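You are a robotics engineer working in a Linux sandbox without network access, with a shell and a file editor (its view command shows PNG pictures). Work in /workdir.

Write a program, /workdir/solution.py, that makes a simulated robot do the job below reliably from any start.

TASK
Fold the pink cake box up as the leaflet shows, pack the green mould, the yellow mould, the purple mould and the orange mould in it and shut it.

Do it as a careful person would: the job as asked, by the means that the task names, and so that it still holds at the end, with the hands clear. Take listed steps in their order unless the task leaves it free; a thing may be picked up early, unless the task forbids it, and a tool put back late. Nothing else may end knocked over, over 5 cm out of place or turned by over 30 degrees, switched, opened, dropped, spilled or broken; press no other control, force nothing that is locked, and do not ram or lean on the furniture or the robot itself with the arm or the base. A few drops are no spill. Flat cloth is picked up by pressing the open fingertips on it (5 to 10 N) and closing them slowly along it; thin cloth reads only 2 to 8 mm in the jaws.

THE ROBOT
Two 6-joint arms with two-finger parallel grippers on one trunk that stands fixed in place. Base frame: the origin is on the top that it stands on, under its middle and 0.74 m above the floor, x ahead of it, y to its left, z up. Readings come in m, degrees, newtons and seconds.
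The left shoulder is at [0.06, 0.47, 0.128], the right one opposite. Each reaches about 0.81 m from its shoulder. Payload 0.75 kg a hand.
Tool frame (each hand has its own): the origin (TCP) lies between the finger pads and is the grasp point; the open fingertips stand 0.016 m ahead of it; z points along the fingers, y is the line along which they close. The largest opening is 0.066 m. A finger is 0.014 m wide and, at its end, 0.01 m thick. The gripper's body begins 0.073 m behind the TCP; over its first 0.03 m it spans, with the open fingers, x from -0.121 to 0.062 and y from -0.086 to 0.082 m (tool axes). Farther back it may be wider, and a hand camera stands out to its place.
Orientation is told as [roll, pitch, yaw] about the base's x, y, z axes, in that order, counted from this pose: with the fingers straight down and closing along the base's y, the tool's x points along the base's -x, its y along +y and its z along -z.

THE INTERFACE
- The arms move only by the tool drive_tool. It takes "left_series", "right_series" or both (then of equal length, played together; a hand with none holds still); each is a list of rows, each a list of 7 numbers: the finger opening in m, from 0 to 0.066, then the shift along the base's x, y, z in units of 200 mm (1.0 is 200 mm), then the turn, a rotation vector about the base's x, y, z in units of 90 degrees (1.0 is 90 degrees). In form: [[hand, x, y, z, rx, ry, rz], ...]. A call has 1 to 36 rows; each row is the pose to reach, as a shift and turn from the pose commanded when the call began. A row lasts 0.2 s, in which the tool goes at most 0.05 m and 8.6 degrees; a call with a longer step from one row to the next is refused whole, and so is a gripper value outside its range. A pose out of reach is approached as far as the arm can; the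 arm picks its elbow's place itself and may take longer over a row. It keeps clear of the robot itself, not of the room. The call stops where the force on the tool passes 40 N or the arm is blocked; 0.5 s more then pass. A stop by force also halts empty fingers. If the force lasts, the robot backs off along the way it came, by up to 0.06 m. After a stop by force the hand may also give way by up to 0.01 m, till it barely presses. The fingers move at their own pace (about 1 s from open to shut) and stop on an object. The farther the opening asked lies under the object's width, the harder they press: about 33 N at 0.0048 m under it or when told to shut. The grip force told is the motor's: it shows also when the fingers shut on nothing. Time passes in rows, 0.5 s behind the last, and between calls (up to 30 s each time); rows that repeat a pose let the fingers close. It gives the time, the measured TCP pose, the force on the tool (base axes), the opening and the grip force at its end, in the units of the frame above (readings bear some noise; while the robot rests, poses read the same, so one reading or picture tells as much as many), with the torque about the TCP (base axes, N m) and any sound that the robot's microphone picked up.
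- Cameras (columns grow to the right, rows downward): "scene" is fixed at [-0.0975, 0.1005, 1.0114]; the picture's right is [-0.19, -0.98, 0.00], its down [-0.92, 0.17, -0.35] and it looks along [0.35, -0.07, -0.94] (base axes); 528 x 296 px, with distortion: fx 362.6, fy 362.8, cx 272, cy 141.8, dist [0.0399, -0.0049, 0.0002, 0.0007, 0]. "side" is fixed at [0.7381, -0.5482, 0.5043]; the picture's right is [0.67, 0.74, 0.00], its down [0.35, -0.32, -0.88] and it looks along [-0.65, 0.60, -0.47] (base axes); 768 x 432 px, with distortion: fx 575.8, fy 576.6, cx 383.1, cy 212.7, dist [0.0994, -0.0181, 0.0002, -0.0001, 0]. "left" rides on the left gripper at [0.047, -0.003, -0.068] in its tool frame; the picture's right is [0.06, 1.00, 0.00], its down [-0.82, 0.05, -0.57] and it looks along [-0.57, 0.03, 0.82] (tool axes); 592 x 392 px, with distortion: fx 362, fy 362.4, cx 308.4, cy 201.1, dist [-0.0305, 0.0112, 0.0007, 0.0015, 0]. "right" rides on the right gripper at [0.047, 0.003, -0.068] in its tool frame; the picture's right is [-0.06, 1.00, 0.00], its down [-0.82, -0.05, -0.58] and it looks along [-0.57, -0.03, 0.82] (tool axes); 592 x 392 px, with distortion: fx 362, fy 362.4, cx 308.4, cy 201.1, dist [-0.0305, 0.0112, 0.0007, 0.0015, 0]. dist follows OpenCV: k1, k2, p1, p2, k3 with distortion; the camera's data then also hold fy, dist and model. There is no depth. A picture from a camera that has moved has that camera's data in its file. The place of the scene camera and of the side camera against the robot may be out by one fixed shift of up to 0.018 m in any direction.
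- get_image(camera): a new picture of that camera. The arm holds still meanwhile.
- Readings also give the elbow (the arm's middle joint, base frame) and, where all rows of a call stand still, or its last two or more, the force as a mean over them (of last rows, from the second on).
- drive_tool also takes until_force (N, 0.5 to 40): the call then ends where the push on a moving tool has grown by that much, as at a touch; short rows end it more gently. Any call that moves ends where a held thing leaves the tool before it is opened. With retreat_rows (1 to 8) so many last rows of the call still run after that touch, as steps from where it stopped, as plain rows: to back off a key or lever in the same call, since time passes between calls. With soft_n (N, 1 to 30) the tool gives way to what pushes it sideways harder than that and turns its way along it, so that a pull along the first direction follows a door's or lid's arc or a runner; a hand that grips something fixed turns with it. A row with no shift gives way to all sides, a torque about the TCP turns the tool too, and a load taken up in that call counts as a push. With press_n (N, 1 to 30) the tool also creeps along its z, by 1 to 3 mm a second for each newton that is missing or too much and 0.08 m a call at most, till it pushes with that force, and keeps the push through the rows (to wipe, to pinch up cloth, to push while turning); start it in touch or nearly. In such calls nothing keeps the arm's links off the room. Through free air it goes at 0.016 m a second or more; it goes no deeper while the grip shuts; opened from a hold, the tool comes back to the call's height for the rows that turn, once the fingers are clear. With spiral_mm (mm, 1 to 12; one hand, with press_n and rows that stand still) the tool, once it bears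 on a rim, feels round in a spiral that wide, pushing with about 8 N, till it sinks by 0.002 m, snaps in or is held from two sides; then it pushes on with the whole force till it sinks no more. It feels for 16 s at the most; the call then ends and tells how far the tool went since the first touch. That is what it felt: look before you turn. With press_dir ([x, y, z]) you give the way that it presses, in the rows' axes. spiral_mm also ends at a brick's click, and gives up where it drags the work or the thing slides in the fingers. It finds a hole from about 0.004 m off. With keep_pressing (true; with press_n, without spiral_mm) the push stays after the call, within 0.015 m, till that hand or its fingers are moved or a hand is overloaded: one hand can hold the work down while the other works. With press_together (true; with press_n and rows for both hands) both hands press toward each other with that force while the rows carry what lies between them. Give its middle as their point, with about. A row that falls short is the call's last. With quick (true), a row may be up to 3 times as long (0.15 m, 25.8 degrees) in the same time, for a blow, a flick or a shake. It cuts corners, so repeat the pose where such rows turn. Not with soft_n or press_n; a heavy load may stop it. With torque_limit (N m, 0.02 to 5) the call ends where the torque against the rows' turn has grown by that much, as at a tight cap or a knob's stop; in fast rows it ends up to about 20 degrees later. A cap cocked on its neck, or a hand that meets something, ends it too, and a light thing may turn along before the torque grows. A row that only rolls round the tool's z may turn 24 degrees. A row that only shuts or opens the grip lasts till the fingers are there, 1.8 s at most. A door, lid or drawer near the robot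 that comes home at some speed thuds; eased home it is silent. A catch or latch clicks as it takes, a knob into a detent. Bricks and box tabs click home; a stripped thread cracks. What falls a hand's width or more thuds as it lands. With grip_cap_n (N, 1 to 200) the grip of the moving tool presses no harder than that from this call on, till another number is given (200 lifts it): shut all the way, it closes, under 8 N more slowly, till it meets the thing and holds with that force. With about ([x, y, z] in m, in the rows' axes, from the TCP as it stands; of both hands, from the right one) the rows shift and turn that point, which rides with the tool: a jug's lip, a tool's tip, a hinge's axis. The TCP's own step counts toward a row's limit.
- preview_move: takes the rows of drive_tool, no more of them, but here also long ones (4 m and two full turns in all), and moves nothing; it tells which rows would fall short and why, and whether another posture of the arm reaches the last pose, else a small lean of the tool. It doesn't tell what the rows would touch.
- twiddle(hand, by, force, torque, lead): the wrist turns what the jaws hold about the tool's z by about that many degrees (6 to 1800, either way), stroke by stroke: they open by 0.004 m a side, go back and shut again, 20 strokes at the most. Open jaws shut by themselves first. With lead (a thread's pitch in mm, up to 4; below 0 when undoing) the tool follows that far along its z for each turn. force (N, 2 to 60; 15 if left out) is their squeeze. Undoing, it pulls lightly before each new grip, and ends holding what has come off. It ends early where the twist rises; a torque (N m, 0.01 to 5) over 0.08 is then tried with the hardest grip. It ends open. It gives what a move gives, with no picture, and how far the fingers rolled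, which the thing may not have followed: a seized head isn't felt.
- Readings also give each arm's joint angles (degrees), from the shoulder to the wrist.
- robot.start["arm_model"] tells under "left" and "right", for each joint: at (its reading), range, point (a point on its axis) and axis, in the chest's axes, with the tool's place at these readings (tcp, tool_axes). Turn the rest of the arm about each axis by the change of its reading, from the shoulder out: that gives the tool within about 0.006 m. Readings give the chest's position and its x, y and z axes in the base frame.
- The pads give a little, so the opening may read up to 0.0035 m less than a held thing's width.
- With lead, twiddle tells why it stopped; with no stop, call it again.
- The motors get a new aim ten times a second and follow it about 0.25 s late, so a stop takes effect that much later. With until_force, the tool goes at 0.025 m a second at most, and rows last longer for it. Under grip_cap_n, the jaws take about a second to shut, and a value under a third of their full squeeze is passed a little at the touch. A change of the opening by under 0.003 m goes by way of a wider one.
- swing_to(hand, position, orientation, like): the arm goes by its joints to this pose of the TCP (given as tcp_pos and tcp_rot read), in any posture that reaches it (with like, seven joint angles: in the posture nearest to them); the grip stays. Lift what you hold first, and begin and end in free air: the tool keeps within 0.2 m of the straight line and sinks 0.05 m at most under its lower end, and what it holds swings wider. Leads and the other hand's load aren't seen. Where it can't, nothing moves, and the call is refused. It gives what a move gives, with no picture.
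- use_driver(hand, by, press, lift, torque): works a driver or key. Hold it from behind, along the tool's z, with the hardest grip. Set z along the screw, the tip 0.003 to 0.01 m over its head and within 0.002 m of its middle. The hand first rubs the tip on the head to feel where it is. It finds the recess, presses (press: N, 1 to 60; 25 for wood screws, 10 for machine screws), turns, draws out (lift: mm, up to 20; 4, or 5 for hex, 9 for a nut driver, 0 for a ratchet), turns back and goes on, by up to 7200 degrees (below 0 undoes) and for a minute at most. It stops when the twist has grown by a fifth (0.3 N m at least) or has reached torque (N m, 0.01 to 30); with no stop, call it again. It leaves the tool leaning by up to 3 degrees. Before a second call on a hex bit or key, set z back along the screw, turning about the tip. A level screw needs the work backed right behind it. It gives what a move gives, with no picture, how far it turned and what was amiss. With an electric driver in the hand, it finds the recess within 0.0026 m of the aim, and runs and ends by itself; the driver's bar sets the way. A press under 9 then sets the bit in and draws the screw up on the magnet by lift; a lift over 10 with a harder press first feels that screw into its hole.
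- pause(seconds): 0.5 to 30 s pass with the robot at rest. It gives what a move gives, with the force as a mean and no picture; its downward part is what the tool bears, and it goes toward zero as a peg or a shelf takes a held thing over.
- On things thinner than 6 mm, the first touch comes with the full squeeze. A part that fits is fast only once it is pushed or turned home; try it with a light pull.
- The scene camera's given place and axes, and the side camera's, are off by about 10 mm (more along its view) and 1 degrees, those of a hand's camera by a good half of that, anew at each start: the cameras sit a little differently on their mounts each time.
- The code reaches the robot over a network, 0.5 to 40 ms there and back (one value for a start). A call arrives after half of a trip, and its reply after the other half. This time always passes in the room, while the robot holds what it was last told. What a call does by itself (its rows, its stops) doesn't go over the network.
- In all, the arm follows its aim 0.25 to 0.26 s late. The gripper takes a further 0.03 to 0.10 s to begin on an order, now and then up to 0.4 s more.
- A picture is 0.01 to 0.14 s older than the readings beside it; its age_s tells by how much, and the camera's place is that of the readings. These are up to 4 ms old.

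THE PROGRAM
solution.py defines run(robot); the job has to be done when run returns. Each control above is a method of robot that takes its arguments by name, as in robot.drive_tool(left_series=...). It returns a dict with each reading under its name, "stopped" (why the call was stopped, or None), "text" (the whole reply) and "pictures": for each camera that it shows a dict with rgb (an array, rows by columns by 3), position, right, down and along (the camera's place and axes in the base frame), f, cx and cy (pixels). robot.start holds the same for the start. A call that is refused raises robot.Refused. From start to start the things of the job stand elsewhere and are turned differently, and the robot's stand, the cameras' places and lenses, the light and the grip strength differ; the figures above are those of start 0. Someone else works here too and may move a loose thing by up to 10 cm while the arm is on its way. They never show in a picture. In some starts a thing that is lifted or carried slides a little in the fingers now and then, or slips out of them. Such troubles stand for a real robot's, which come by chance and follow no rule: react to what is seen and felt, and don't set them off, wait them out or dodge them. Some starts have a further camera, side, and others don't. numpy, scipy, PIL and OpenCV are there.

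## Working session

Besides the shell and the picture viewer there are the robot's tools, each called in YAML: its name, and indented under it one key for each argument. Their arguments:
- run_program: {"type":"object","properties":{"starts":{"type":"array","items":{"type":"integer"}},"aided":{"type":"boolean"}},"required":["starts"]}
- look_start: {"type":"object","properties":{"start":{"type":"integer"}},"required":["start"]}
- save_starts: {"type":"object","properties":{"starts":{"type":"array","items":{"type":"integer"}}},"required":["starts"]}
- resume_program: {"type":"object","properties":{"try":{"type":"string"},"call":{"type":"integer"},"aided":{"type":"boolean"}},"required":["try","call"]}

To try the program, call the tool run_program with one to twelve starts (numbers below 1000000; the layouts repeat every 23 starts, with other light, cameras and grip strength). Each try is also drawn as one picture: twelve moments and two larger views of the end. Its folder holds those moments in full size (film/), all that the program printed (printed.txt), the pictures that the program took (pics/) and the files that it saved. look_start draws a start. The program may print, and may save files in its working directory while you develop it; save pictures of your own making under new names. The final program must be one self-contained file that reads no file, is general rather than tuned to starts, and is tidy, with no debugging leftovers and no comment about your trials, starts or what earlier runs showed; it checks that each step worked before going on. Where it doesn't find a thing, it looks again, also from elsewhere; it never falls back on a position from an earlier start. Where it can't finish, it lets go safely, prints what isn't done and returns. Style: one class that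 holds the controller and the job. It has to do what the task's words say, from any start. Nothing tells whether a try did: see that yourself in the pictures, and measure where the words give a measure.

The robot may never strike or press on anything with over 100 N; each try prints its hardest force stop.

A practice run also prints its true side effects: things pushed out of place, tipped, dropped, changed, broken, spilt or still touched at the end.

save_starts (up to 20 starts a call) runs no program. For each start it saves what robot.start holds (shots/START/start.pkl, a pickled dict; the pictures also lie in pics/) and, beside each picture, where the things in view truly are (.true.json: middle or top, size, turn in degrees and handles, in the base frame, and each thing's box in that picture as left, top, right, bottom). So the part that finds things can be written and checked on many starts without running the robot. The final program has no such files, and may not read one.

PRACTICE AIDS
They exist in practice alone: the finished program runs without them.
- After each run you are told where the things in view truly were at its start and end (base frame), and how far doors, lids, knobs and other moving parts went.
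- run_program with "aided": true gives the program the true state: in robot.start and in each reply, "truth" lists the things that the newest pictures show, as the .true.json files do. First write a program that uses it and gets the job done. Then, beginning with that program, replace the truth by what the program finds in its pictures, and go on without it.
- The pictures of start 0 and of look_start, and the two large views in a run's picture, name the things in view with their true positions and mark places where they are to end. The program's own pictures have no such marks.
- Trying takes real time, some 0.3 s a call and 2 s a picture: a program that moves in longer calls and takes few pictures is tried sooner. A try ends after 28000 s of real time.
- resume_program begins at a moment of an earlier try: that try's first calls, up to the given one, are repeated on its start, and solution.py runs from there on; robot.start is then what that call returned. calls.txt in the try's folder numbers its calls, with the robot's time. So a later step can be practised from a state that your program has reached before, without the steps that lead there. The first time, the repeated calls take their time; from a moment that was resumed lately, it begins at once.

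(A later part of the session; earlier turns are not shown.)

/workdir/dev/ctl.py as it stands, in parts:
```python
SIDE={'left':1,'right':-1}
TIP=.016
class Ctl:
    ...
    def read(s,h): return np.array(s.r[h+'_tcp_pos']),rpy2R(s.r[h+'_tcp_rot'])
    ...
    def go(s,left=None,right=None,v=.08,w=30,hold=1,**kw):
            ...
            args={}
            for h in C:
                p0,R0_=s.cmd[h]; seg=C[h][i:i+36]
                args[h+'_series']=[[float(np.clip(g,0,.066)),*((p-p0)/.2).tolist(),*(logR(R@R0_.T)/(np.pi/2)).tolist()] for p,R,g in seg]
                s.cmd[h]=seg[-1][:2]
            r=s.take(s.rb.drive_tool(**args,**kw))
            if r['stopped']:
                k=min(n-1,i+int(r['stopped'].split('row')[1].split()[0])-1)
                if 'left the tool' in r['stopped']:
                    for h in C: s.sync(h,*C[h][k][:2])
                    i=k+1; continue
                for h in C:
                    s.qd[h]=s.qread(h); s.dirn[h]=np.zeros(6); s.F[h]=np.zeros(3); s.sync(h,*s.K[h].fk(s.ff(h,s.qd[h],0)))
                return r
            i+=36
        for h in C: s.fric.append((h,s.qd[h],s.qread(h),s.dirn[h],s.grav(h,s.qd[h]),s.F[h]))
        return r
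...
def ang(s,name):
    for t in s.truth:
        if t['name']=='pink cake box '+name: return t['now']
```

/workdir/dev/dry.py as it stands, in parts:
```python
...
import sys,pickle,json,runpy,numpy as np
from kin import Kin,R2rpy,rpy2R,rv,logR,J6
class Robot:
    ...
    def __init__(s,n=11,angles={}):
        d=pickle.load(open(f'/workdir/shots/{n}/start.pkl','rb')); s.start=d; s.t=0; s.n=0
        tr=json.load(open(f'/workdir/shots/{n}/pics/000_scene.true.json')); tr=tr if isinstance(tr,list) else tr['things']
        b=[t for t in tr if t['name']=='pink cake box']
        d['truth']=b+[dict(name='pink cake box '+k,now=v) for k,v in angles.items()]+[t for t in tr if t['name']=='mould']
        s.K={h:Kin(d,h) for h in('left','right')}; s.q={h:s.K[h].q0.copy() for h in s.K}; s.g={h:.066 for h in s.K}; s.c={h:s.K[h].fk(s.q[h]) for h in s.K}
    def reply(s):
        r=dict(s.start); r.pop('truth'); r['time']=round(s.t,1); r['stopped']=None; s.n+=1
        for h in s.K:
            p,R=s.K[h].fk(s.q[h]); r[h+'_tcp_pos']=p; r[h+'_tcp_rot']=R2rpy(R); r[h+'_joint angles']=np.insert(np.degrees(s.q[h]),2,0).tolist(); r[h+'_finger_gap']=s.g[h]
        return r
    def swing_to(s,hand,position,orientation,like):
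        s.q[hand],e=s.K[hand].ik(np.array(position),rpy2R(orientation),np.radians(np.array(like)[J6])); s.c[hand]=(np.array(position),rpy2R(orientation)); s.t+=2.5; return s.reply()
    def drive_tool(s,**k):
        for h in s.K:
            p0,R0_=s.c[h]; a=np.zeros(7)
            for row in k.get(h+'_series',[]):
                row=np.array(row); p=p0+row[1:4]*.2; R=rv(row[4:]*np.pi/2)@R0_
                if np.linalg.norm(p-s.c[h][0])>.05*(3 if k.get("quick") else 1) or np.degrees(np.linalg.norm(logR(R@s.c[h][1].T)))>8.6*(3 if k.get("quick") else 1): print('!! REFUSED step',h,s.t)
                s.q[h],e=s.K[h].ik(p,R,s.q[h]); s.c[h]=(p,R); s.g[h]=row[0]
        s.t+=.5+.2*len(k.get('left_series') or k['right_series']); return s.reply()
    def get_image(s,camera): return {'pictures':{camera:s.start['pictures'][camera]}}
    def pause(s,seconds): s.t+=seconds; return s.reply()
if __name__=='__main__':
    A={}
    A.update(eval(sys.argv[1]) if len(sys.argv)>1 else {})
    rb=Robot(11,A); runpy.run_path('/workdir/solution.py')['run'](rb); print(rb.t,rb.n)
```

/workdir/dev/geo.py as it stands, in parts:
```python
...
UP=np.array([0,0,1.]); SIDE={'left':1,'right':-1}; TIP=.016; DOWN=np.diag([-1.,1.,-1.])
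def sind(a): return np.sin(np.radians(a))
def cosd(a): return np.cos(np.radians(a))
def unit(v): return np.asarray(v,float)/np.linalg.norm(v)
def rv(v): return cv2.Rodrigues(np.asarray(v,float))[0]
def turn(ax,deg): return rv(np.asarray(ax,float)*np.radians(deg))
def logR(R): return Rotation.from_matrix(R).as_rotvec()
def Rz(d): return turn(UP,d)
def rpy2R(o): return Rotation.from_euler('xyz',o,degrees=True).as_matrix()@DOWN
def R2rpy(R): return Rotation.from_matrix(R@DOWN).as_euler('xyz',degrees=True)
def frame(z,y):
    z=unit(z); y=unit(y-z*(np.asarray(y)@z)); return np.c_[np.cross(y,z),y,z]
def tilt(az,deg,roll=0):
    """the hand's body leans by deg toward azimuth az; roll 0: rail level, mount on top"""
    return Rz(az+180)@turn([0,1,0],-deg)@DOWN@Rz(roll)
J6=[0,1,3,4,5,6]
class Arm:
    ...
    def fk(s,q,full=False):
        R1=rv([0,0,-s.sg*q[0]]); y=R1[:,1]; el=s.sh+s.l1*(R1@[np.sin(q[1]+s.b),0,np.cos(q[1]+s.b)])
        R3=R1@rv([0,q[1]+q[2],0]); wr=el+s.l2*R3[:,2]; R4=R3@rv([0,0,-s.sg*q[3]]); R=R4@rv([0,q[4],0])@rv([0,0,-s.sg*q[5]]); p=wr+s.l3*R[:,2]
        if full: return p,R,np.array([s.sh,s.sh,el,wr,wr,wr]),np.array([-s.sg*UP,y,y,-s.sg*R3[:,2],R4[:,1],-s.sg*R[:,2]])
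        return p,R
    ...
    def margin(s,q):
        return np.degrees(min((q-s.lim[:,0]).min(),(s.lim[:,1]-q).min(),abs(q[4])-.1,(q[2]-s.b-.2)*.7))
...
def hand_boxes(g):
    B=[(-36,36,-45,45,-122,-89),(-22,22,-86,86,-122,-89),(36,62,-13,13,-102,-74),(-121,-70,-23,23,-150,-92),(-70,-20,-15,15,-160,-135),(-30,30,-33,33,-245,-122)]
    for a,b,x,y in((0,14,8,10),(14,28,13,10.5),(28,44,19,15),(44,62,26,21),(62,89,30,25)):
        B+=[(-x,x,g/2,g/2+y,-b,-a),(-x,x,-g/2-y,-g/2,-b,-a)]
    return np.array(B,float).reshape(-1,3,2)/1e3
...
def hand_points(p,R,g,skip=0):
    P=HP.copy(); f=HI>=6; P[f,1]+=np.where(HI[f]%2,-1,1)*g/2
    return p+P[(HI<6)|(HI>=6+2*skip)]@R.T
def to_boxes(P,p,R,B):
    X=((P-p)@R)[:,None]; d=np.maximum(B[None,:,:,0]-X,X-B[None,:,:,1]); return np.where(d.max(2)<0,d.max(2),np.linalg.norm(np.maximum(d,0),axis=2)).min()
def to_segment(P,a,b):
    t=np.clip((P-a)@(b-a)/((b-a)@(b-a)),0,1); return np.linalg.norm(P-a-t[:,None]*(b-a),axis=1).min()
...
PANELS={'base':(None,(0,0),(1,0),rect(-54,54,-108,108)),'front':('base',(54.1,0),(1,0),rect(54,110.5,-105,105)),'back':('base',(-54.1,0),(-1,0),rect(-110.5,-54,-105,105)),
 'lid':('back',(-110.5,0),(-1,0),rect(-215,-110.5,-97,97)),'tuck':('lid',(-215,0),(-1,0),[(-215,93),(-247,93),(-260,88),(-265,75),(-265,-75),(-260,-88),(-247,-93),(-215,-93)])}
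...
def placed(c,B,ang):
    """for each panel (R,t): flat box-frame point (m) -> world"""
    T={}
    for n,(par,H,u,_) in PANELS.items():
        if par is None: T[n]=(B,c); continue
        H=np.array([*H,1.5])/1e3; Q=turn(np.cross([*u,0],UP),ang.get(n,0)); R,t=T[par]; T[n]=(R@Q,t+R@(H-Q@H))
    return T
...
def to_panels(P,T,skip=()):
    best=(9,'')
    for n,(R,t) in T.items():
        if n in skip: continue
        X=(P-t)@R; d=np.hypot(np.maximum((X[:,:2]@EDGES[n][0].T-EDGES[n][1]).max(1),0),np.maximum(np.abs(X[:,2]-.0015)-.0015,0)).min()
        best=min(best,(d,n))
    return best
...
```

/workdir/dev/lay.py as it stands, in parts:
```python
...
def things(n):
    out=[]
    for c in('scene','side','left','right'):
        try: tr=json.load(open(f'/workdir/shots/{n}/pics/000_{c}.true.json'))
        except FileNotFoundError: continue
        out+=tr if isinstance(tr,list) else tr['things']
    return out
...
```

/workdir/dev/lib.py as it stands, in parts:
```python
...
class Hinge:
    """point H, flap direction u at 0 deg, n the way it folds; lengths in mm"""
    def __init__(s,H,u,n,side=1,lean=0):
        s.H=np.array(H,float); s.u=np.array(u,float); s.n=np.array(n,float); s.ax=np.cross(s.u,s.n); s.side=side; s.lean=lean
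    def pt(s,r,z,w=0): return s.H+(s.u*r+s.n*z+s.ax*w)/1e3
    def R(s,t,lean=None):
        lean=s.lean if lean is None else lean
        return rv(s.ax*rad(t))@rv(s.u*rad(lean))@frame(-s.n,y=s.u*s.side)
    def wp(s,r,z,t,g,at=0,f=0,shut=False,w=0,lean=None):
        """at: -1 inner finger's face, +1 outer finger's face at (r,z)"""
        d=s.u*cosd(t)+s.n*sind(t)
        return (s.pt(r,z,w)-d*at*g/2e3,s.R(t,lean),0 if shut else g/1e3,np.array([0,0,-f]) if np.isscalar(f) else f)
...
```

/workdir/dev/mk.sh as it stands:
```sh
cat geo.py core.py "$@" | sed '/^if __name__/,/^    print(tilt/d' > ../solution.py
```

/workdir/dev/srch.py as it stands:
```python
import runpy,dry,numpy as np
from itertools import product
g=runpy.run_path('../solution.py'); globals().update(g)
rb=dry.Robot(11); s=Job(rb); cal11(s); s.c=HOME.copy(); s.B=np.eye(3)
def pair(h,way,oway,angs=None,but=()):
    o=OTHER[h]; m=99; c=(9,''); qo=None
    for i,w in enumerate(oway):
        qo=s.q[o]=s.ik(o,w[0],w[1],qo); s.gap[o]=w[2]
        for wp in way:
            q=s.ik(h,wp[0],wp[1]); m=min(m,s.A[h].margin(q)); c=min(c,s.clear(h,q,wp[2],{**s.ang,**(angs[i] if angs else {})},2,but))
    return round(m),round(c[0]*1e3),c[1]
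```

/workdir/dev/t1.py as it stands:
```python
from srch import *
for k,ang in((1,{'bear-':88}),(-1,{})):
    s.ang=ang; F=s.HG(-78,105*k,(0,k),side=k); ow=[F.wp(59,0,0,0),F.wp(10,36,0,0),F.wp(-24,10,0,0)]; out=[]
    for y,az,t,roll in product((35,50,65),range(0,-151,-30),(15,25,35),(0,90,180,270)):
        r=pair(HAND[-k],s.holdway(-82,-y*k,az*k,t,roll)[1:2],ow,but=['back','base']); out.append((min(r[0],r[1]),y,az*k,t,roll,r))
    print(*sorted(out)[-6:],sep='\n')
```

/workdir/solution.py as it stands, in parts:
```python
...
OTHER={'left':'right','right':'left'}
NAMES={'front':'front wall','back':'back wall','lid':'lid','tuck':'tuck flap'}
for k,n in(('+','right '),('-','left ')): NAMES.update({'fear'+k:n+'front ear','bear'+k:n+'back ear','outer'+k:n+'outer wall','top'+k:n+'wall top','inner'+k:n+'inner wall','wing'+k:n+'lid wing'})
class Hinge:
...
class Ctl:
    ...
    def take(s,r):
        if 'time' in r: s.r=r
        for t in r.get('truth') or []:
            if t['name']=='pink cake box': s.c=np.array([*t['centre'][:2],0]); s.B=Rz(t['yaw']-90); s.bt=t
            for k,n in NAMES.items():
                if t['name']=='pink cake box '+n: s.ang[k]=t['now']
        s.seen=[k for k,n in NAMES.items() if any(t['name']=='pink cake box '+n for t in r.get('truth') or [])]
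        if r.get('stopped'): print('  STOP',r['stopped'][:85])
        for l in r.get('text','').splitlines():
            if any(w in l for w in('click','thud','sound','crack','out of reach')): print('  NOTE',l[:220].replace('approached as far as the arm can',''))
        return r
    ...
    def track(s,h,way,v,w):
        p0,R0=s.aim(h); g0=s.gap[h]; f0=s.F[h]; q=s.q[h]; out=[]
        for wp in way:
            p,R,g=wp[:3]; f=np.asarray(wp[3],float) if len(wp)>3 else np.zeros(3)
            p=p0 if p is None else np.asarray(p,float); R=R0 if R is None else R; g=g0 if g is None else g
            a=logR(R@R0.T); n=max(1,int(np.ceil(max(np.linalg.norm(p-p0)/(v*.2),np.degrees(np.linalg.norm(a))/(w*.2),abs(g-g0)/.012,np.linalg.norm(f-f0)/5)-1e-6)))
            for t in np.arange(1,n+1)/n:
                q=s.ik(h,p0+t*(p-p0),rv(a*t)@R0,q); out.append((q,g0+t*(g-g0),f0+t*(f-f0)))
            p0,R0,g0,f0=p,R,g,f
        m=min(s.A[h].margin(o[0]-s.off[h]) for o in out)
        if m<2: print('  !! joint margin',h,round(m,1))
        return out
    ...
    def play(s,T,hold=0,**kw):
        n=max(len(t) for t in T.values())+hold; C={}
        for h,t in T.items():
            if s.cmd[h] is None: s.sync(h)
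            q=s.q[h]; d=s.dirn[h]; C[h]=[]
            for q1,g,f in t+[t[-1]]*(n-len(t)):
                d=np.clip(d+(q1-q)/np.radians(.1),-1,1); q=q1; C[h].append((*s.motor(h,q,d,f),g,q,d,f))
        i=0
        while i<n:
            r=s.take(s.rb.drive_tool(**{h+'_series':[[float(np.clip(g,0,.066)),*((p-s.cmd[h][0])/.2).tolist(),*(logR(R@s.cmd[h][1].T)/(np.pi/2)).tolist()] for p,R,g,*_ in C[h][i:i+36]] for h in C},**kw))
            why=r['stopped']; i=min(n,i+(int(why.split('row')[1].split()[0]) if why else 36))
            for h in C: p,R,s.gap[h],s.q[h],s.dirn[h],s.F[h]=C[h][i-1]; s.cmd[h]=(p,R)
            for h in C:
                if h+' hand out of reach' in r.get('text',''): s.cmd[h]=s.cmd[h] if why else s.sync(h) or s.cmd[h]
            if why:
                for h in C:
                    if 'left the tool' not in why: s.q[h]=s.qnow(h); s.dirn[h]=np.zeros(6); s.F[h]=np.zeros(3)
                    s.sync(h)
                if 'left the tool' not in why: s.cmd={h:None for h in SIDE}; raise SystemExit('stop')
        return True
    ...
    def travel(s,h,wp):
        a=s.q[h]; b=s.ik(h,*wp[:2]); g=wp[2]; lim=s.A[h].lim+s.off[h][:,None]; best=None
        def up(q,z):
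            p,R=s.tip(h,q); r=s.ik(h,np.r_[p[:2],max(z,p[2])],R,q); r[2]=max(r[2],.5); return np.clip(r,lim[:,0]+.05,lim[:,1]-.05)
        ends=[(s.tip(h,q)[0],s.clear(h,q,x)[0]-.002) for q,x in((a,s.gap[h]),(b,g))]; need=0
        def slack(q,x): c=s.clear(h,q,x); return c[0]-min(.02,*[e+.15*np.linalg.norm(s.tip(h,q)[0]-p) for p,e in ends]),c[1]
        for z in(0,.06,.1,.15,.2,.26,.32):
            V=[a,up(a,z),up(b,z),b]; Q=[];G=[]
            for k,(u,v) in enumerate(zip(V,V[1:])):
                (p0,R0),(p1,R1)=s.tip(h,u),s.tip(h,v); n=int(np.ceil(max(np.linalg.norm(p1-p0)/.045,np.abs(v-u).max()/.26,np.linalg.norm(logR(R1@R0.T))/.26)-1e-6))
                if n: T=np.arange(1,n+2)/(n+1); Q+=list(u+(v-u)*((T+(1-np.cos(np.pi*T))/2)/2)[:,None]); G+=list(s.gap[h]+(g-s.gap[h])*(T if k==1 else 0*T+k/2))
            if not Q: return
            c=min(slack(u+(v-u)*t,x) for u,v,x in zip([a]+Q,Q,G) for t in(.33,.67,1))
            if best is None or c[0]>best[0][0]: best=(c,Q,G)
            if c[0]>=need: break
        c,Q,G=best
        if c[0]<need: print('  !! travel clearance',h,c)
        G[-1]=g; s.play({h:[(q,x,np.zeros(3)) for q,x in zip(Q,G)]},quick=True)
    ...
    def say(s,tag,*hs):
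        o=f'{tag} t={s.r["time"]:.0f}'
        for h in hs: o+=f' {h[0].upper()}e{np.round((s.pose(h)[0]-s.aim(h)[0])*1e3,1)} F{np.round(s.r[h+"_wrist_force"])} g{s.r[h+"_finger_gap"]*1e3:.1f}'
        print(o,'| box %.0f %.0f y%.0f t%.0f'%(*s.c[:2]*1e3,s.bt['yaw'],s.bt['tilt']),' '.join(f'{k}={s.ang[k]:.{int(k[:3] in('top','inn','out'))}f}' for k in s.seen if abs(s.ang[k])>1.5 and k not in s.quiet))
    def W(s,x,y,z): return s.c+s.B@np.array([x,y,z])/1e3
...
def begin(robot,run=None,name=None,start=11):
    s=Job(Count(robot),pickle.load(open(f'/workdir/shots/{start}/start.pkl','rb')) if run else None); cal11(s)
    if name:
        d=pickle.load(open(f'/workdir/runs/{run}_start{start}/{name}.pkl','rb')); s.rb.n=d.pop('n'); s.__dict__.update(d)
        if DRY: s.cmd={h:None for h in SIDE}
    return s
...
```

View /workdir/tmp/v.png

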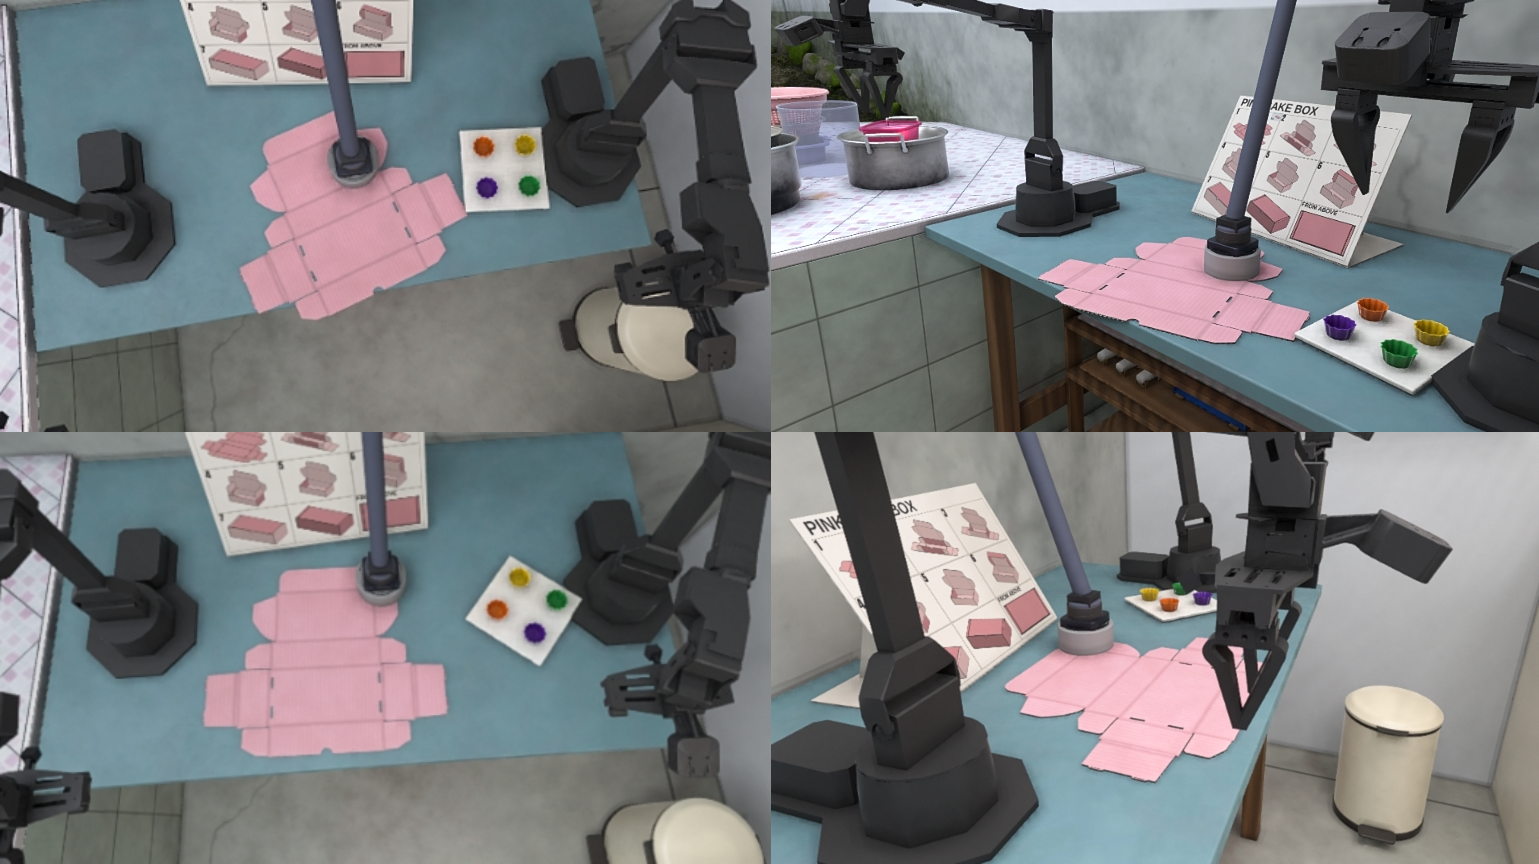

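View /workdir/tmp/w.png

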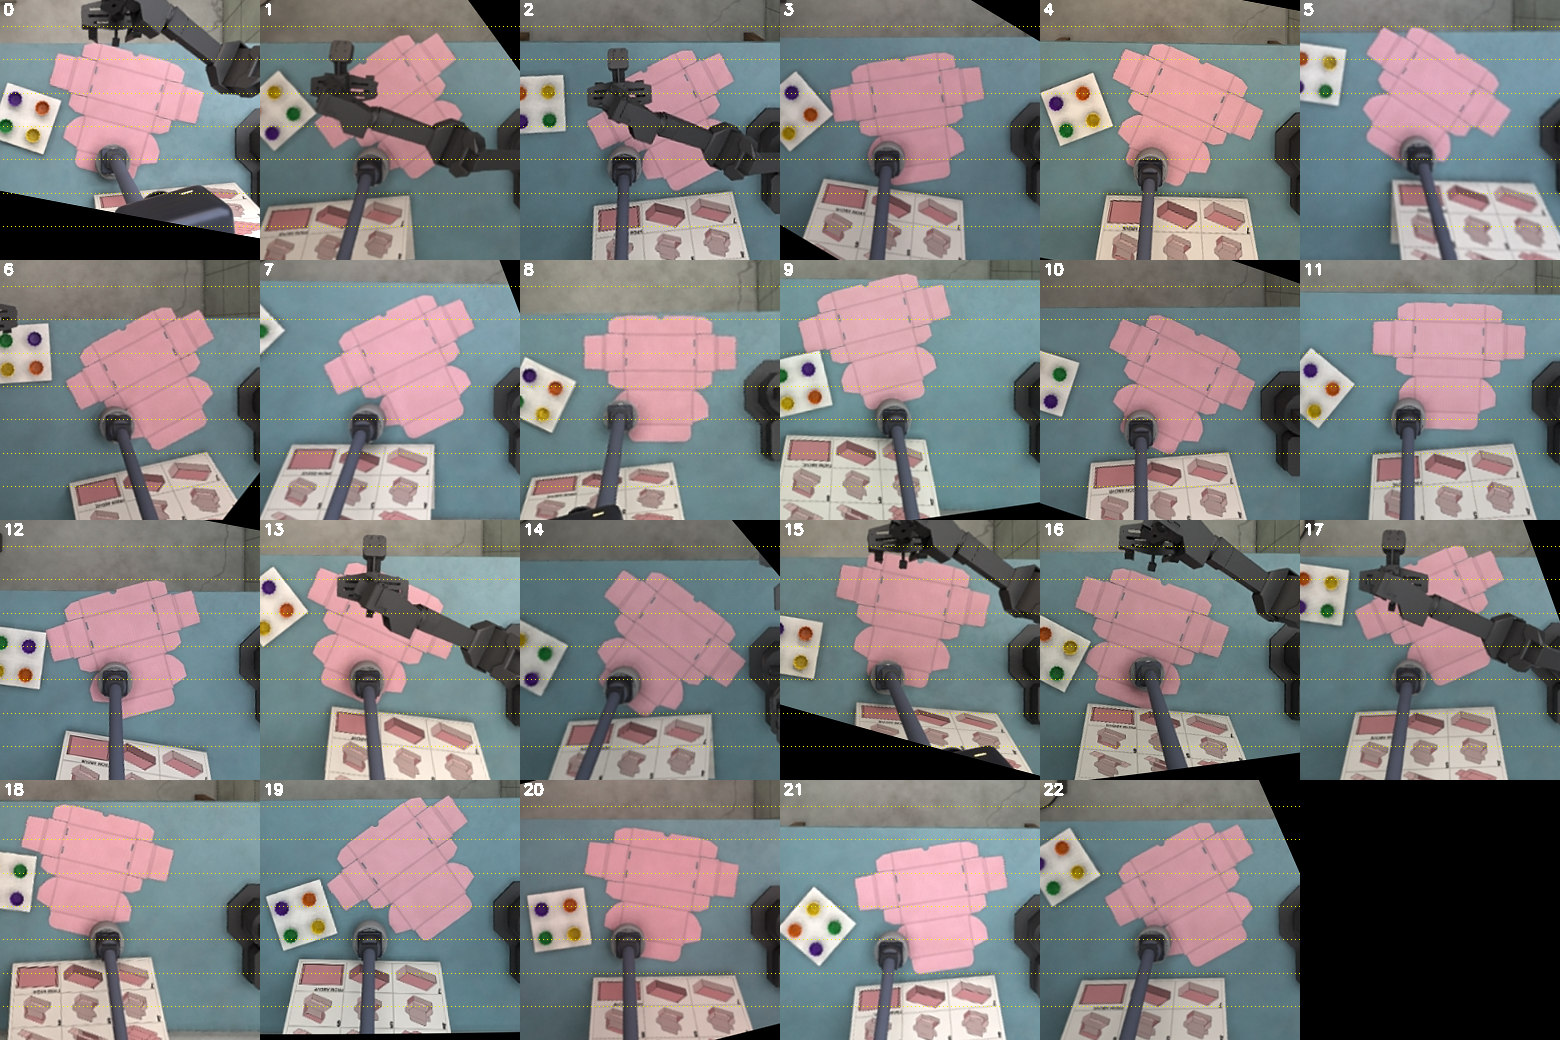

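```bash
cd /workdir/dev; mkdir -p old; cp core.py job.py old/; mv exp*.py e1?.py ctl.py lib.py srch.py t1.py old/ 2>/dev/null; cp old/exp1.py .
cat > core.py <<'E'
import sys
DRY='kin' in sys.modules
L,R='left','right'; OTHER={L:R,R:L}; SG={1:'+',-1:'-'}; HAND={1:L,-1:R}
def span(a,b,step): return np.linspace(a,b,2+int(abs(b-a)/step))[1:]
class Trouble(Exception): pass
class Hinge:
    """point H, flap direction u at 0 deg, n the way it folds; lengths in mm"""
    def __init__(s,H,u,n,side=1,lean=0):
        s.H=np.array(H,float); s.u=np.array(u,float); s.n=np.array(n,float); s.ax=np.cross(s.u,s.n); s.side=side; s.lean=lean
    def pt(s,r,z,w=0): return s.H+(s.u*r+s.n*z+s.ax*w)/1e3
    def d(s,t): return s.u*cosd(t)+s.n*sind(t)
    def R(s,t,lean=None): return turn(s.ax,t)@turn(s.u,s.lean if lean is None else lean)@frame(-s.n,s.u*s.side)
    def wp(s,r,z,t,g,at=0,f=0,shut=False,w=0,lean=None):
        """at: -1 inner finger's face, +1 outer finger's face at (r,z)"""
        return (s.pt(r,z,w)-s.d(t)*at*g/2e3,s.R(t,lean),0 if shut else g/1e3,np.array([0,0,-f]) if np.isscalar(f) else f)
    def on(s,r,a,g,**k): return s.wp(r*cosd(a),1.5+r*sind(a),a-90,g,**k)
def arc(p,R,H,ax,a,g=0,step=10):
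    return [(H+turn(ax,b)@(p-H),turn(ax,b)@R,g) for b in np.linspace(0,a,2+int(abs(a)/step))[1:]]
class Ctl:
    KP=np.array([110,265,227,40,40,15.])
    def __init__(s,robot,start=None):
        s.rb=robot; s.r=robot.start; s.A={h:Arm(start or s.r,h) for h in SIDE}
        s.off={h:np.zeros(6) for h in SIDE}; s.gap={h:s.r[h+'_finger_gap'] for h in SIDE}; s.dirn={h:np.zeros(6) for h in SIDE}; s.F={h:np.zeros(3) for h in SIDE}
        s.cmd={h:None for h in SIDE}; s.q={}; s.ang={}; s.moulds=[]; s.take(s.r)
    def init(s):
        for h in SIDE: s.q[h]=s.qnow(h)
    def qnow(s,h): return s.A[h].ik(np.array(s.r[h+'_tcp_pos']),rpy2R(s.r[h+'_tcp_rot']),np.radians(np.array(s.r[h+'_joint angles'])[J6]))+s.off[h]
    def tip(s,h,q): p,R=s.A[h].fk(q); return p+TIP*R[:,2],R
    def pose(s,h): return s.tip(h,s.qnow(h))
    def aim(s,h): return s.tip(h,s.q[h])
    def ik(s,h,p,R,near=None): return s.A[h].ik(p-TIP*R[:,2],R,near)
    def motor(s,h,q,d,f):
        p,R,P,A=s.A[h].fk(q,True)
        ms=[(1,.79,P[1]+.74*(P[2]-P[1])),(2,.32,P[2]+.53*(P[3]-P[2])),(3,.41,P[3]-.05*unit(P[3]-P[2])),(4,.115,P[4]+.047*R[:,2]),(5,.6,p+R@[-.028,0,-.095])]
        t=np.array([sum(A[j]@np.cross(c-P[j],[0,0,-9.81*m]) for k,m,c in ms if k>=j) if j in(1,2) else 0 for j in range(6)])
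        band=np.array([.28,.35,.35,.2,.22,.3])+.052*np.abs(t)
        return s.A[h].fk(q-s.off[h]+np.radians(band*d-.16*t)+np.cross(A,p+TIP*R[:,2]-P)@f/s.KP)
    def take(s,r):
        if 'time' in r: s.r=r
        return r
    def sync(s,h):
        p,R=s.motor(h,s.q[h],s.dirn[h],s.F[h])
        s.take(s.rb.swing_to(hand=h,position=p.tolist(),orientation=R2rpy(R).tolist(),like=np.insert(np.degrees(s.q[h]-s.off[h]),2,0).tolist())); s.cmd[h]=(p,R)
    def track(s,h,way,v,w):
        p0,R0=s.aim(h); g0=s.gap[h]; f0=s.F[h]; q=s.q[h]; out=[]
        for wp in way:
            p,R,g=wp[:3]; f=np.asarray(wp[3],float) if len(wp)>3 else np.zeros(3)
            p=p0 if p is None else np.asarray(p,float); R=R0 if R is None else R; g=g0 if g is None else g
            a=logR(R@R0.T); n=max(1,int(np.ceil(max(np.linalg.norm(p-p0)/(v*.2),np.degrees(np.linalg.norm(a))/(w*.2),abs(g-g0)/.012,np.linalg.norm(f-f0)/5)-1e-6)))
            for t in np.arange(1,n+1)/n:
                q=s.ik(h,p0+t*(p-p0),rv(a*t)@R0,q); out.append((q,g0+t*(g-g0),f0+t*(f-f0)))
            p0,R0,g0,f0=p,R,g,f
        m=min(s.A[h].margin(o[0]-s.off[h]) for o in out)
        if m<2: print('  !! joint margin',h,round(m,1))
        return out
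    def go(s,left=None,right=None,v=.08,w=35,hold=0,**kw):
        T={h:s.track(h,way,v,w) for h,way in((L,left),(R,right)) if way}; n=max(map(len,T.values()))
        for h,t in T.items():
            if len(t)<n:
                rows=np.array([np.r_[q,g,f] for q,g,f in[(s.q[h],s.gap[h],s.F[h])]+t]); x=np.linspace(0,len(t),n+1)[1:]
                T[h]=[(r[:6],r[6],r[7:]) for r in np.array([np.interp(x,range(len(rows)),c) for c in rows.T]).T]
        return s.play(T,hold,**kw)
    def play(s,T,hold=0,**kw):
        n=max(len(t) for t in T.values())+hold; C={}
        for h,t in T.items():
            if s.cmd[h] is None: s.sync(h)
            q=s.q[h]; d=s.dirn[h]; C[h]=[]
            for q1,g,f in t+[t[-1]]*(n-len(t)):
                d=np.clip(d+(q1-q)/np.radians(.1),-1,1); q=q1; C[h].append((*s.motor(h,q,d,f),g,q,d,f))
        i=0
        while i<n:
            r=s.take(s.rb.drive_tool(**{h+'_series':[[float(np.clip(g,0,.066)),*((p-s.cmd[h][0])/.2).tolist(),*(logR(R@s.cmd[h][1].T)/(np.pi/2)).tolist()] for p,R,g,*_ in C[h][i:i+36]] for h in C},**kw))
            why=r['stopped']; i=min(n,i+(int(why.split('row')[1].split()[0]) if why else 36))
            for h in C: p,R,s.gap[h],s.q[h],s.dirn[h],s.F[h]=C[h][i-1]; s.cmd[h]=(p,R)
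            for h in C:
                if h+' hand out of reach' in r.get('text',''): s.cmd[h]=s.cmd[h] if why else s.sync(h) or s.cmd[h]
            if why:
                for h in C:
                    if 'left the tool' not in why: s.q[h]=s.qnow(h); s.dirn[h]=np.zeros(6); s.F[h]=np.zeros(3)
                    s.sync(h)
                if 'left the tool' not in why: s.cmd={h:None for h in SIDE}; raise Trouble(why)
        return True
    def clear(s,h,q,g,ang=None,skip=0,but=(),other=True):
        p,R=s.tip(h,q); P=hand_points(p,R,g,skip); J=s.A[h].fk(q,True)[2]; arm=J[2]+np.linspace(0,1,12)[:,None]*(J[3]-J[2]); T=placed(s.c,s.B,s.ang if ang is None else ang); pole=(np.zeros(3),np.array([-.03,0,.5]))
        out=[(np.hypot(np.maximum(P[:,0]-s.edge,0),np.maximum(P[:,2],0)).min(),'table'),to_panels(P,T,but),(min(to_segment(P,*pole)-.02,to_segment(arm,*pole)-.05,to_segment(P,pole[0],.05*UP)-.04),'pole'),
             (to_segment(P,s.A[h].sh-[0,0,.12],s.A[h].sh)-.085,'foot'),(to_panels(arm,T)[0]-.03,'arm-box'),
             (np.maximum((P[:,0]-s.edge+.43)*sind(55)+P[:,2]*cosd(55),P[:,2]-.26).min(),'leaflet')]
        out+=[(np.hypot(np.maximum(np.linalg.norm(P[:,:2]-m[:2],axis=1)-.022,0),np.maximum(P[:,2]-m[2]-.011,0)).min(),'mould') for m in s.moulds if 'mould' not in but]
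        if other:
            o=OTHER[h]; Jo=s.A[o].fk(s.q[o],True)[2]
            out+=[(to_boxes(P,*s.aim(o),hand_boxes(s.gap[o])),'hand'),(to_segment(P,Jo[2],Jo[3])-.035,'arm'),(to_boxes(arm,*s.aim(o),hand_boxes(s.gap[o]))-.035,'forearm')]
        return min(out)
    def rate(s,h,way,angs=None,skip=2,but=(),other=True):
        q=None; m=99; c=(9,'')
        for i,wp in enumerate(way):
            q=s.ik(h,wp[0],wp[1],q); m=min(m,s.A[h].margin(q-s.off[h])); c=min(c,s.clear(h,q,wp[2],angs and {**s.ang,**angs[i]},skip,but,other))
        return round(m),round(c[0]*1e3),c[1]
    def choose(s,tag,h,make,options,enough=(12,12),**k):
        best=None
        for o in options:
            r=s.rate(h,make(*o),**k); v=min(r[0]/enough[0],r[1]/enough[1])
            if best is None or v>best[0]: best=(v,o,r)
            if v>=1: break
        if DRY or best[0]<.6: print('   ',tag,h,*best[1:],'!!'*int(best[0]<.5))
        return best[1]
    def travel(s,h,wp):
        a=s.q[h]; b=s.ik(h,*wp[:2]); g=wp[2]; lim=s.A[h].lim+s.off[h][:,None]; best=None
        def up(q,z):
            p,R=s.tip(h,q); r=s.ik(h,np.r_[p[:2],max(z,p[2])],R,q); r[2]=max(r[2],.5); return np.clip(r,lim[:,0]+.05,lim[:,1]-.05)
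        ends=[(s.tip(h,q)[0],s.clear(h,q,x)[0]-.002) for q,x in((a,s.gap[h]),(b,g))]
        def slack(q,x): c=s.clear(h,q,x); return c[0]-min(.02,*[e+.15*np.linalg.norm(s.tip(h,q)[0]-p) for p,e in ends]),c[1]
        def routes():
            for z in(0,.06,.1,.15,.2,.26,.32): yield[a,up(a,z),up(b,z),b]
            for x,y,z in((.36,.3,.15),(.36,.3,.28),(.2,.3,.28),(.3,.2,.33)):
                m=s.ik(h,np.array([x,y*SIDE[h],z]),DOWN)
                for za,zb in product((0,.1,z),repeat=2): yield[a,up(a,za),m,up(b,zb),b]
        for V in routes():
            Q=[];G=[]; last=len(V)-2
            for k,(u,v) in enumerate(zip(V,V[1:])):
                (p0,R0),(p1,R1)=s.tip(h,u),s.tip(h,v); n=int(np.ceil(max(np.linalg.norm(p1-p0)/.045,np.abs(v-u).max()/.26,np.linalg.norm(logR(R1@R0.T))/.26)-1e-6))
                if n: T=np.arange(1,n+2)/(n+1); Q+=list(u+(v-u)*((T+(1-np.cos(np.pi*T))/2)/2)[:,None]); G+=list(s.gap[h]+(g-s.gap[h])*(T if k==1 else 0*T+(k>0)))
            if not Q: return
            c=(9,'')
            for u,v,x in zip([a]+Q,Q,G):
                c=min(c,*[slack(u+(v-u)*t,x) for t in(.33,.67,1)])
                if best and c[0]<=best[0][0]: break
            if best is None or c[0]>best[0][0]: best=(c,Q,G)
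            if c[0]>=0: break
        c,Q,G=best
        if c[0]<0: print('  !! travel clearance',h,c)
        G[-1]=g; s.play({h:[(q,x,np.zeros(3)) for q,x in zip(Q,G)]},quick=True)
    def pic(s,c): return s.take(s.rb.get_image(camera=c))['pictures'][c]
    def W(s,x,y,z): return s.c+s.B@np.array([x,y,z])/1e3
    def HG(s,x,y,u,**k): return Hinge(s.W(x,y,0),s.B@[*u,0],UP,**k)
    def back(s,h,d,g):
        s.go(**{h:[(None,None,g)]}); p,R=s.aim(h); s.go(**{h:[(p-R[:,2]*d,R,g)]},v=.15)
    def park(s,h): s.travel(h,(np.array([.33,SIDE[h]*.34,.2]),DOWN,.066))
    def holdway(s,x,y,az,t,roll,P=14,z=3):
        R=s.B@tilt(az,t,roll); p=s.W(x,y,z+(7*abs(cosd(roll))+10*abs(sind(roll)))*sind(t))
        return [(p+[0,0,.014],R,0),(p,R,0),(p,R,0,[0,0,-P])]
    def hold(s,h,options,P=14,**k):
        way=s.holdway(*s.choose('hold',h,lambda *o:s.holdway(*o)[1:2],options,**k),P=P); s.travel(h,way[0]); s.go(**{h:way[1:]},v=.04)
    def chk(s,tag,h,way,**k):
        r=s.rate(h,way,**k)
        if DRY or r[0]<8 or r[1]<6: print('   ',tag,h,r,'!!'*int(r[0]<6 or r[1]<5))
    def do(s,h,way,**k): return s.go(**{h:way},**k)
    def wait(s,t): s.take(s.rb.pause(seconds=t))
    def unhold(s,h):
        p,R=s.aim(h); s.go(**{h:[(p,R,0),(p+[0,0,.015],R,0)]},v=.06)
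    def guess(s,**a): s.ang.update({k.replace('P','+').replace('M','-'):v for k,v in a.items()})
E
cat > dbg.py <<'E'
NAMES={'front':'front wall','back':'back wall','lid':'lid','tuck':'tuck flap'}
for k,n in(('+','right '),('-','left ')): NAMES.update({'fear'+k:n+'front ear','bear'+k:n+'back ear','outer'+k:n+'outer wall','top'+k:n+'wall top','inner'+k:n+'inner wall','wing'+k:n+'lid wing'})
EDGE=[.348,.35,.354,.366,.352,.384,.3,.412,.314,.422,.336,.378,.266,.372,.358,.362,.38,.368,.416,.42,.362,.338,.356]
class Dbg(Job):
    quiet=(); tr=None; seen=(); nlog=0; shown={}
    def take(s,r):
        if 'time' in r: s.r=r
        if s.tr is None: s.tr={}
        if r.get('truth'):
            s.seen=[]; s.tm=[np.array(t['centre']) for t in r['truth'] if t['name']=='mould']
            for t in r['truth']:
                if t['name']=='pink cake box': s.bt=t
                for k,n in NAMES.items():
                    if t['name']=='pink cake box '+n: s.tr[k]=t['now']; s.seen.append(k)
        if r.get('stopped'): print('  STOP',r['stopped'][:85])
        for l in r.get('text','').splitlines():
            if any(w in l for w in('click','thud','sound','crack','out of reach')): print('  NOTE',l[:220].replace('approached as far as the arm can',''))
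        return r
    def say(s,tag,*hs):
        if DRY: return
        o=f'{tag} t={s.r["time"]:.0f}'
        for h in hs: o+=f' {h[0].upper()}e{np.round((s.pose(h)[0]-s.aim(h)[0])*1e3,1)} F{np.round(s.r[h+"_wrist_force"])} g{s.r[h+"_finger_gap"]*1e3:.1f}'
        ch=[k for k in s.seen if abs(s.tr[k]-s.shown.get(k,0))>.9]; s.shown={**s.shown,**{k:s.tr[k] for k in ch}}
        print(o,'| box %.0f %.0f y%.0f t%.0f'%(*np.array(s.bt['centre'][:2])*1e3,s.bt['yaw']-90,s.bt['tilt']),' '.join(f'{k}={s.tr[k]:.1f}' for k in ch))
    def look(s,tag='',cams=('scene',)):
        if DRY and hasattr(s,'c'): return
        log=dict(tag=tag,r={k:v for k,v in s.r.items() if k not in('pictures','truth')},pics={},truth={},ang=dict(s.ang),off=s.off); seen=set()
        for c in sorted(cams):
            r=s.take(s.rb.get_image(camera=c)); log['pics'][c]=r['pictures'][c]; log['truth'][c]=r.get('truth'); seen|=set(s.seen)
        s.seen=sorted(seen); s.c=np.array([*s.bt['centre'][:2],0]); s.B=Rz(s.bt['yaw']-90); s.ang.update({k:s.tr[k] for k in seen}); log['tr']=dict(s.tr); log['bt']=s.bt
        if not DRY: s.nlog+=1; pickle.dump(log,open(f'look{s.nlog:02d}.pkl','wb')); s.say('look '+tag)
def cal11(s):
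    s.off={'right':np.radians([2.2,.25,.03,-3.5,-1.21,-.52]),'left':np.radians([1.85,-.84,-.29,-1.8,-2.37,.17])}
    s.off['right'][1:3]+=np.radians([-.04*4.8+.1,-.12*3.3-.1]); s.off['left'][1:3]+=np.radians([.09*7+.1,.06*3.4-.1]); s.init()
class Count:
    def __init__(s,rb): s.rb=rb; s.n=0; s.start=rb.start; s.Refused=rb.Refused
    def __getattr__(s,k):
        def f(**a): s.n+=1; return getattr(s.rb,k)(**a)
        return f
def mark(s,name):
    if not DRY: pickle.dump({k:v for k,v in s.__dict__.items() if k not in('rb','A','r')}|{'n':s.rb.n},open(name+'.pkl','wb')); print('MARK',name,s.rb.n)
def begin(robot,run=None,name=None,start=11):
    if DRY: start=robot.start_no
    s=Dbg(Count(robot),pickle.load(open(f'/workdir/shots/{start}/start.pkl','rb')) if run else None); s.edge=EDGE[start%23]
    if DRY and not run: s.init()
    else: cal11(s)
    if name:
        d=pickle.load(open(f'/workdir/runs/{run}_start{start}/{name}.pkl','rb')); s.rb.n=d.pop('n'); s.__dict__.update(d)
        if DRY: s.cmd={h:None for h in SIDE}
    else: s.look('start'); s.moulds=s.tm
    return s
E
cat > job.py <<'E'
ALL=list(PANELS)
class Job(Ctl):
    def yaw(s): return np.degrees(np.arctan2(s.B[1,0],s.B[0,0]))
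    def drag(s,c,yaw,N=6):
        y0=s.yaw(); c0=s.c; W={}
        for k,h in sorted(HAND.items()):
            def make(x,y,t,roll):
                ps=[(c0+u*(c-c0)+Rz(y0+u*(yaw-y0))@np.array([x,k*y,3+10*sind(abs(t))])/1e3,Rz((y0+u*(yaw-y0))/2)@tilt(90*k,t,roll*k)) for u in np.linspace(0,1,7)]
                return [(ps[0][0]+[0,0,.015],ps[0][1],0),(*ps[0],0),(*ps[0],0,[0,0,-N])]+[(p,Q,0,.3*N*unit(p-o[0])-N*UP) for (p,Q),o in zip(ps[1:],ps)]+[(*ps[-1],0),(ps[-1][0]+[0,0,.02],ps[-1][1],0)]
            W[h]=make(*s.choose('drag',h,make,[(x,y,t,90) for x,y in((-15,130),(25,115)) for t in(15,5,25)],other=False))
        for h in SIDE:
            if s.clear(OTHER[h],s.ik(OTHER[h],*W[OTHER[h]][0][:2]),0)[0]<.01 and h==L: s.park(h)
        for h in(R,L): s.travel(h,W[h][0])
        s.go(**{h:W[h][1:3] for h in W},v=.04); s.say('down',L,R)
        s.go(**{h:W[h][3:-2] for h in W},v=.05); s.say('dragged',L,R); s.go(**{h:W[h][-2:] for h in W},v=.05)
        s.c=c; s.B=Rz(yaw)
    def to_edge(s):
        yaw=np.interp(s.edge,[.26,.38],[20,0]); s.drag(np.array([s.edge-.016-(Rz(yaw)@[.0541,-.025,0])[0],-.13,0]),yaw); s.look('edge',('scene',L,R))
    def scoop(s,F,end,a,g,depth=20,**k):
        b=max(a,42); return F.wp(end*cosd(a)+1.5*sind(a)-depth*cosd(b),1.5+end*sind(a)-1.5*cosd(a)-depth*sind(b),b-90,g,1,**k)
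    def front_wall(s,top=149,r=40):
        def make(lean,pinch):
            F=s.HG(54.1,-25,(1,0),side=-1,lean=lean)
            return [F.wp(85,-22,-48,66,1),F.wp(44,-22,-48,66,1)]+[s.scoop(F,56.5,a,g,lean=lean*min(1,(pinch-a)/30)) for a,g in((0,66),(16,60),(32,50),(42,34),(pinch-6,20),(pinch,12))]
        lean,pinch=s.choose('scoop',R,make,[(0,54),(15,60),(25,66),(-15,60),(-25,66)],but=ALL,other=False); way=make(lean,pinch); F=s.HG(54.1,-25,(1,0),side=-1)
        s.chk('overbend',R,[F.on(r,a,3) for a in span(pinch,130,15)],but=ALL,other=False)
        s.travel(R,way[0]); s.hold(L,[(38,45,110,t,0) for t in(30,38,45)],P=16); s.do(R,way[1:3],v=.06); s.say('under',L,R)
        s.do(R,way[3:],v=.05); s.say('swept',R); s.do(R,[F.on(r,pinch,3,shut=True)],hold=2); s.say('pinched',R); s.ang['front']=pinch
        s.unhold(L); s.travel(L,(s.W(0,230,110),s.B@tilt(90,15,90),0))
        s.do(R,[F.on(r,a,3,shut=True,f=3) for a in span(pinch,top,10)]); s.wait(12); s.say('top',R)
        s.do(R,[F.on(r,a,3,shut=True,f=2) for a in span(top,90,10)]); s.back(R,.04,.03); s.guess(front=88); s.look('front',('scene',L,R))
    def grab_front(s,h,P=8,a=89):
        k=SIDE[h]
        def make(lean,y): F=s.HG(54.1,y*k,(1,0),side=-k,lean=-lean*k); return [F.on(75,a,30),F.on(38,a,30),F.on(38,a,0),F.on(38,a,0,f=P)]
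        way=make(*s.choose('grab',h,lambda *o:make(*o)[:2],[(20,50),(30,50),(38,60),(10,50)]))
        s.travel(h,way[0]); s.do(h,way[1:2]); s.do(h,way[2:3]); s.do(h,way[3:],hold=1); s.say('grabbed',h); s.ang['front']=a
    def back_wall(s,top=153):
        def make(side,lean,y):
            F=s.HG(-54.1,y,(-1,0),side=side,lean=lean)
            return [F.wp(223,10,-48,66,1),F.wp(187,10,-48,66,1)]+[s.scoop(F,211,a,g,28) for a,g in((15,66),(25,56),(35,40),(42,26),(50,14))]+[F.on(181,a,3,shut=True) for a in(50,*span(50,top,13))]
        way=make(*s.choose('lid',R,make,[(k,l,-20) for l in(0,-12,12,-24,24) for k in(1,-1)],but=ALL,other=False))
        s.travel(R,way[0]); s.grab_front(L,P=3); G=s.HG(54.1,0,(1,0)); p,Q=s.aim(L)
        tipped=[(*w,-2*UP) for w in arc(p,Q,G.pt(1.5,0),G.ax,-22)]; s.chk('tip',L,tipped,but=ALL)
        s.do(L,tipped); s.say('tipped',L); s.do(R,way[1:2],v=.06); s.do(L,tipped[-2::-1]+[(p,Q,0,-2*UP)]); s.back(L,.04,.03); s.say('rests',R)
        s.hold(L,[(10,150,90,t,0) for t in(35,28)],P=15); s.say('held',L); mark(s,'rests')
        s.do(R,way[2:7],v=.08); s.say('swept',R); s.do(R,way[7:8],hold=2); s.say('pinched',R); mark(s,'lid')
        s.do(R,way[8:12],v=.12); s.say('mid',R); s.do(R,way[12:],v=.12); s.say('top',R); s.wait(12); s.say('top',R); mark(s,'top')
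        s.do(R,way[-2:10:-1],v=.15); s.back(R,.045,.03); s.unhold(L); s.guess(back=88); s.look('back',('scene',L,R))
E
sed -i 's/^cat geo.py core.py "$@"/cat geo.py core.py job.py dbg.py "$@"/' mk.sh
python3 - <<'E'
import re
s=open('dry.py').read()
s=s.replace("s.start=d; s.t=0; s.n=0","s.start=d; s.t=0; s.n=0; s.start_no=n")
s=s[:s.index("if __name__")]+'''if __name__=='__main__':
    for n in map(int,sys.argv[1:] or [11]):
        print('== start',n); rb=Robot(n); runpy.run_path('/workdir/solution.py')['run'](rb); print(round(rb.t),'s',rb.n,'calls')
'''
s=s.replace("tr=json.load(open(f'/workdir/shots/{n}/pics/000_scene.true.json')); tr=tr if isinstance(tr,list) else tr['things']","tr=list({t['name']+str(t.get('centre')):t for t in things(n)}.values())").replace("from kin import","from lay import things\nfrom kin import").replace("return {'pictures':{camera:s.start['pictures'][camera]}}","return {'pictures':{camera:s.start['pictures'][camera]},'truth':s.start['truth']}")
open('dry.py','w').write(s)
E
cat > e.py <<'E'
def run(robot):
    s=begin(robot); s.to_edge(); mark(s,'edge'); s.front_wall(); mark(s,'front'); s.back_wall(); mark(s,'back')
E
sh mk.sh e.py; time python3 dry.py 11 12 9 14 1
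```

```text
== start 11
    drag right (-15, 130, 15, 90) (13, 26, 'outer-') 
    drag left (-15, 130, 15, 90) (37, 26, 'outer+') 
    scoop right (25, 66) (14, 39, 'table') 
    overbend right (38, 43, 'table') 
    hold left (38, 45, 110, 30, 0) (29, 18, 'base') 
    lid right (1, -24, -20) (7, -5, 'leaflet') !!
    grab left (20, 50) (13, 13, 'front') 
    tip left (-8, 47, 'table') !!
  !! joint margin left -7.9
  !! joint margin left -7.9
    hold left (10, 150, 90, 35, 0) (24, 16, 'inner+') 
105 s 41 calls
== start 12
    drag right (-15, 130, 15, 90) (12, 26, 'inner-') 
    drag left (25, 115, 15, 90) (27, 24, 'pole') 
    scoop right (15, 60) (19, 43, 'table') 
    overbend right (34, 43, 'table') 
    hold left (38, 45, 110, 30, 0) (29, 18, 'base') 
  !! travel clearance left (np.float64(-0.0014737743280498674), 'hand')
    lid right (1, -24, -20) (9, 11, 'table') 
    grab left (38, 60) (-2, 13, 'front') !!
  !! joint margin left -2.0
  !! joint margin left -1.6
  !! joint margin left -1.6
    tip left (12, 26, 'table') 
  !! joint margin left -53.2
  !! joint margin left -48.7
  !! joint margin left -1.6
  !! joint margin left -1.7
    hold left (10, 150, 90, 28, 0) (15, 19, 'inner+') 
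106 s 41 calls
== start 9
    drag right (-15, 130, 5, 90) (26, 27, 'outer-') 
    drag left (-15, 130, 15, 90) (28, 26, 'front') 
    scoop right (25, 66) (1, 39, 'table') !!
    overbend right (35, 43, 'table') 
    hold left (38, 45, 110, 30, 0) (24, 18, 'base') 
    lid right (1, -24, -20) (-8, -5, 'leaflet') !!
    grab left (30, 50) (15, 13, 'front') 
    tip left (-8, 43, 'table') !!
  !! joint margin left -7.9
  !! joint margin left -7.9
    hold left (10, 150, 90, 35, 0) (29, 16, 'inner+') 
  !! joint margin right -7.9
107 s 41 calls
== start 14
    drag right (-15, 130, 15, 90) (12, 23, 'foot') 
    drag left (-15, 130, 15, 90) (36, 26, 'inner+') 
    scoop right (25, 66) (16, 39, 'table') 
    overbend right (37, 43, 'table') 
    hold left (38, 45, 110, 30, 0) (28, 18, 'base') 
    lid right (1, -24, -20) (7, -3, 'leaflet') !!
    grab left (20, 50) (20, 13, 'front') 
    tip left (2, 51, 'table') !!
  !! joint margin left 1.7
    hold left (10, 150, 90, 35, 0) (18, 16, 'inner+') 
107 s 41 calls
== start 1
    drag right (-15, 130, 15, 90) (12, 26, 'inner-') 
    drag left (-15, 130, 25, 90) (16, 22, 'pole') 
    scoop right (15, 60) (12, 42, 'table') 
    overbend right (37, 43, 'table') 
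    hold left (38, 45, 110, 30, 0) (27, 18, 'base') 
    lid right (1, -24, -20) (7, -2, 'leaflet') !!
    grab left (20, 50) (22, 13, 'front') 
    tip left (9, 51, 'table') 
    hold left (10, 150, 90, 35, 0) (16, 16, 'inner+') 
106 s 41 calls
real	0m39.888s
user	0m39.785s
sys	0m0.125s
```

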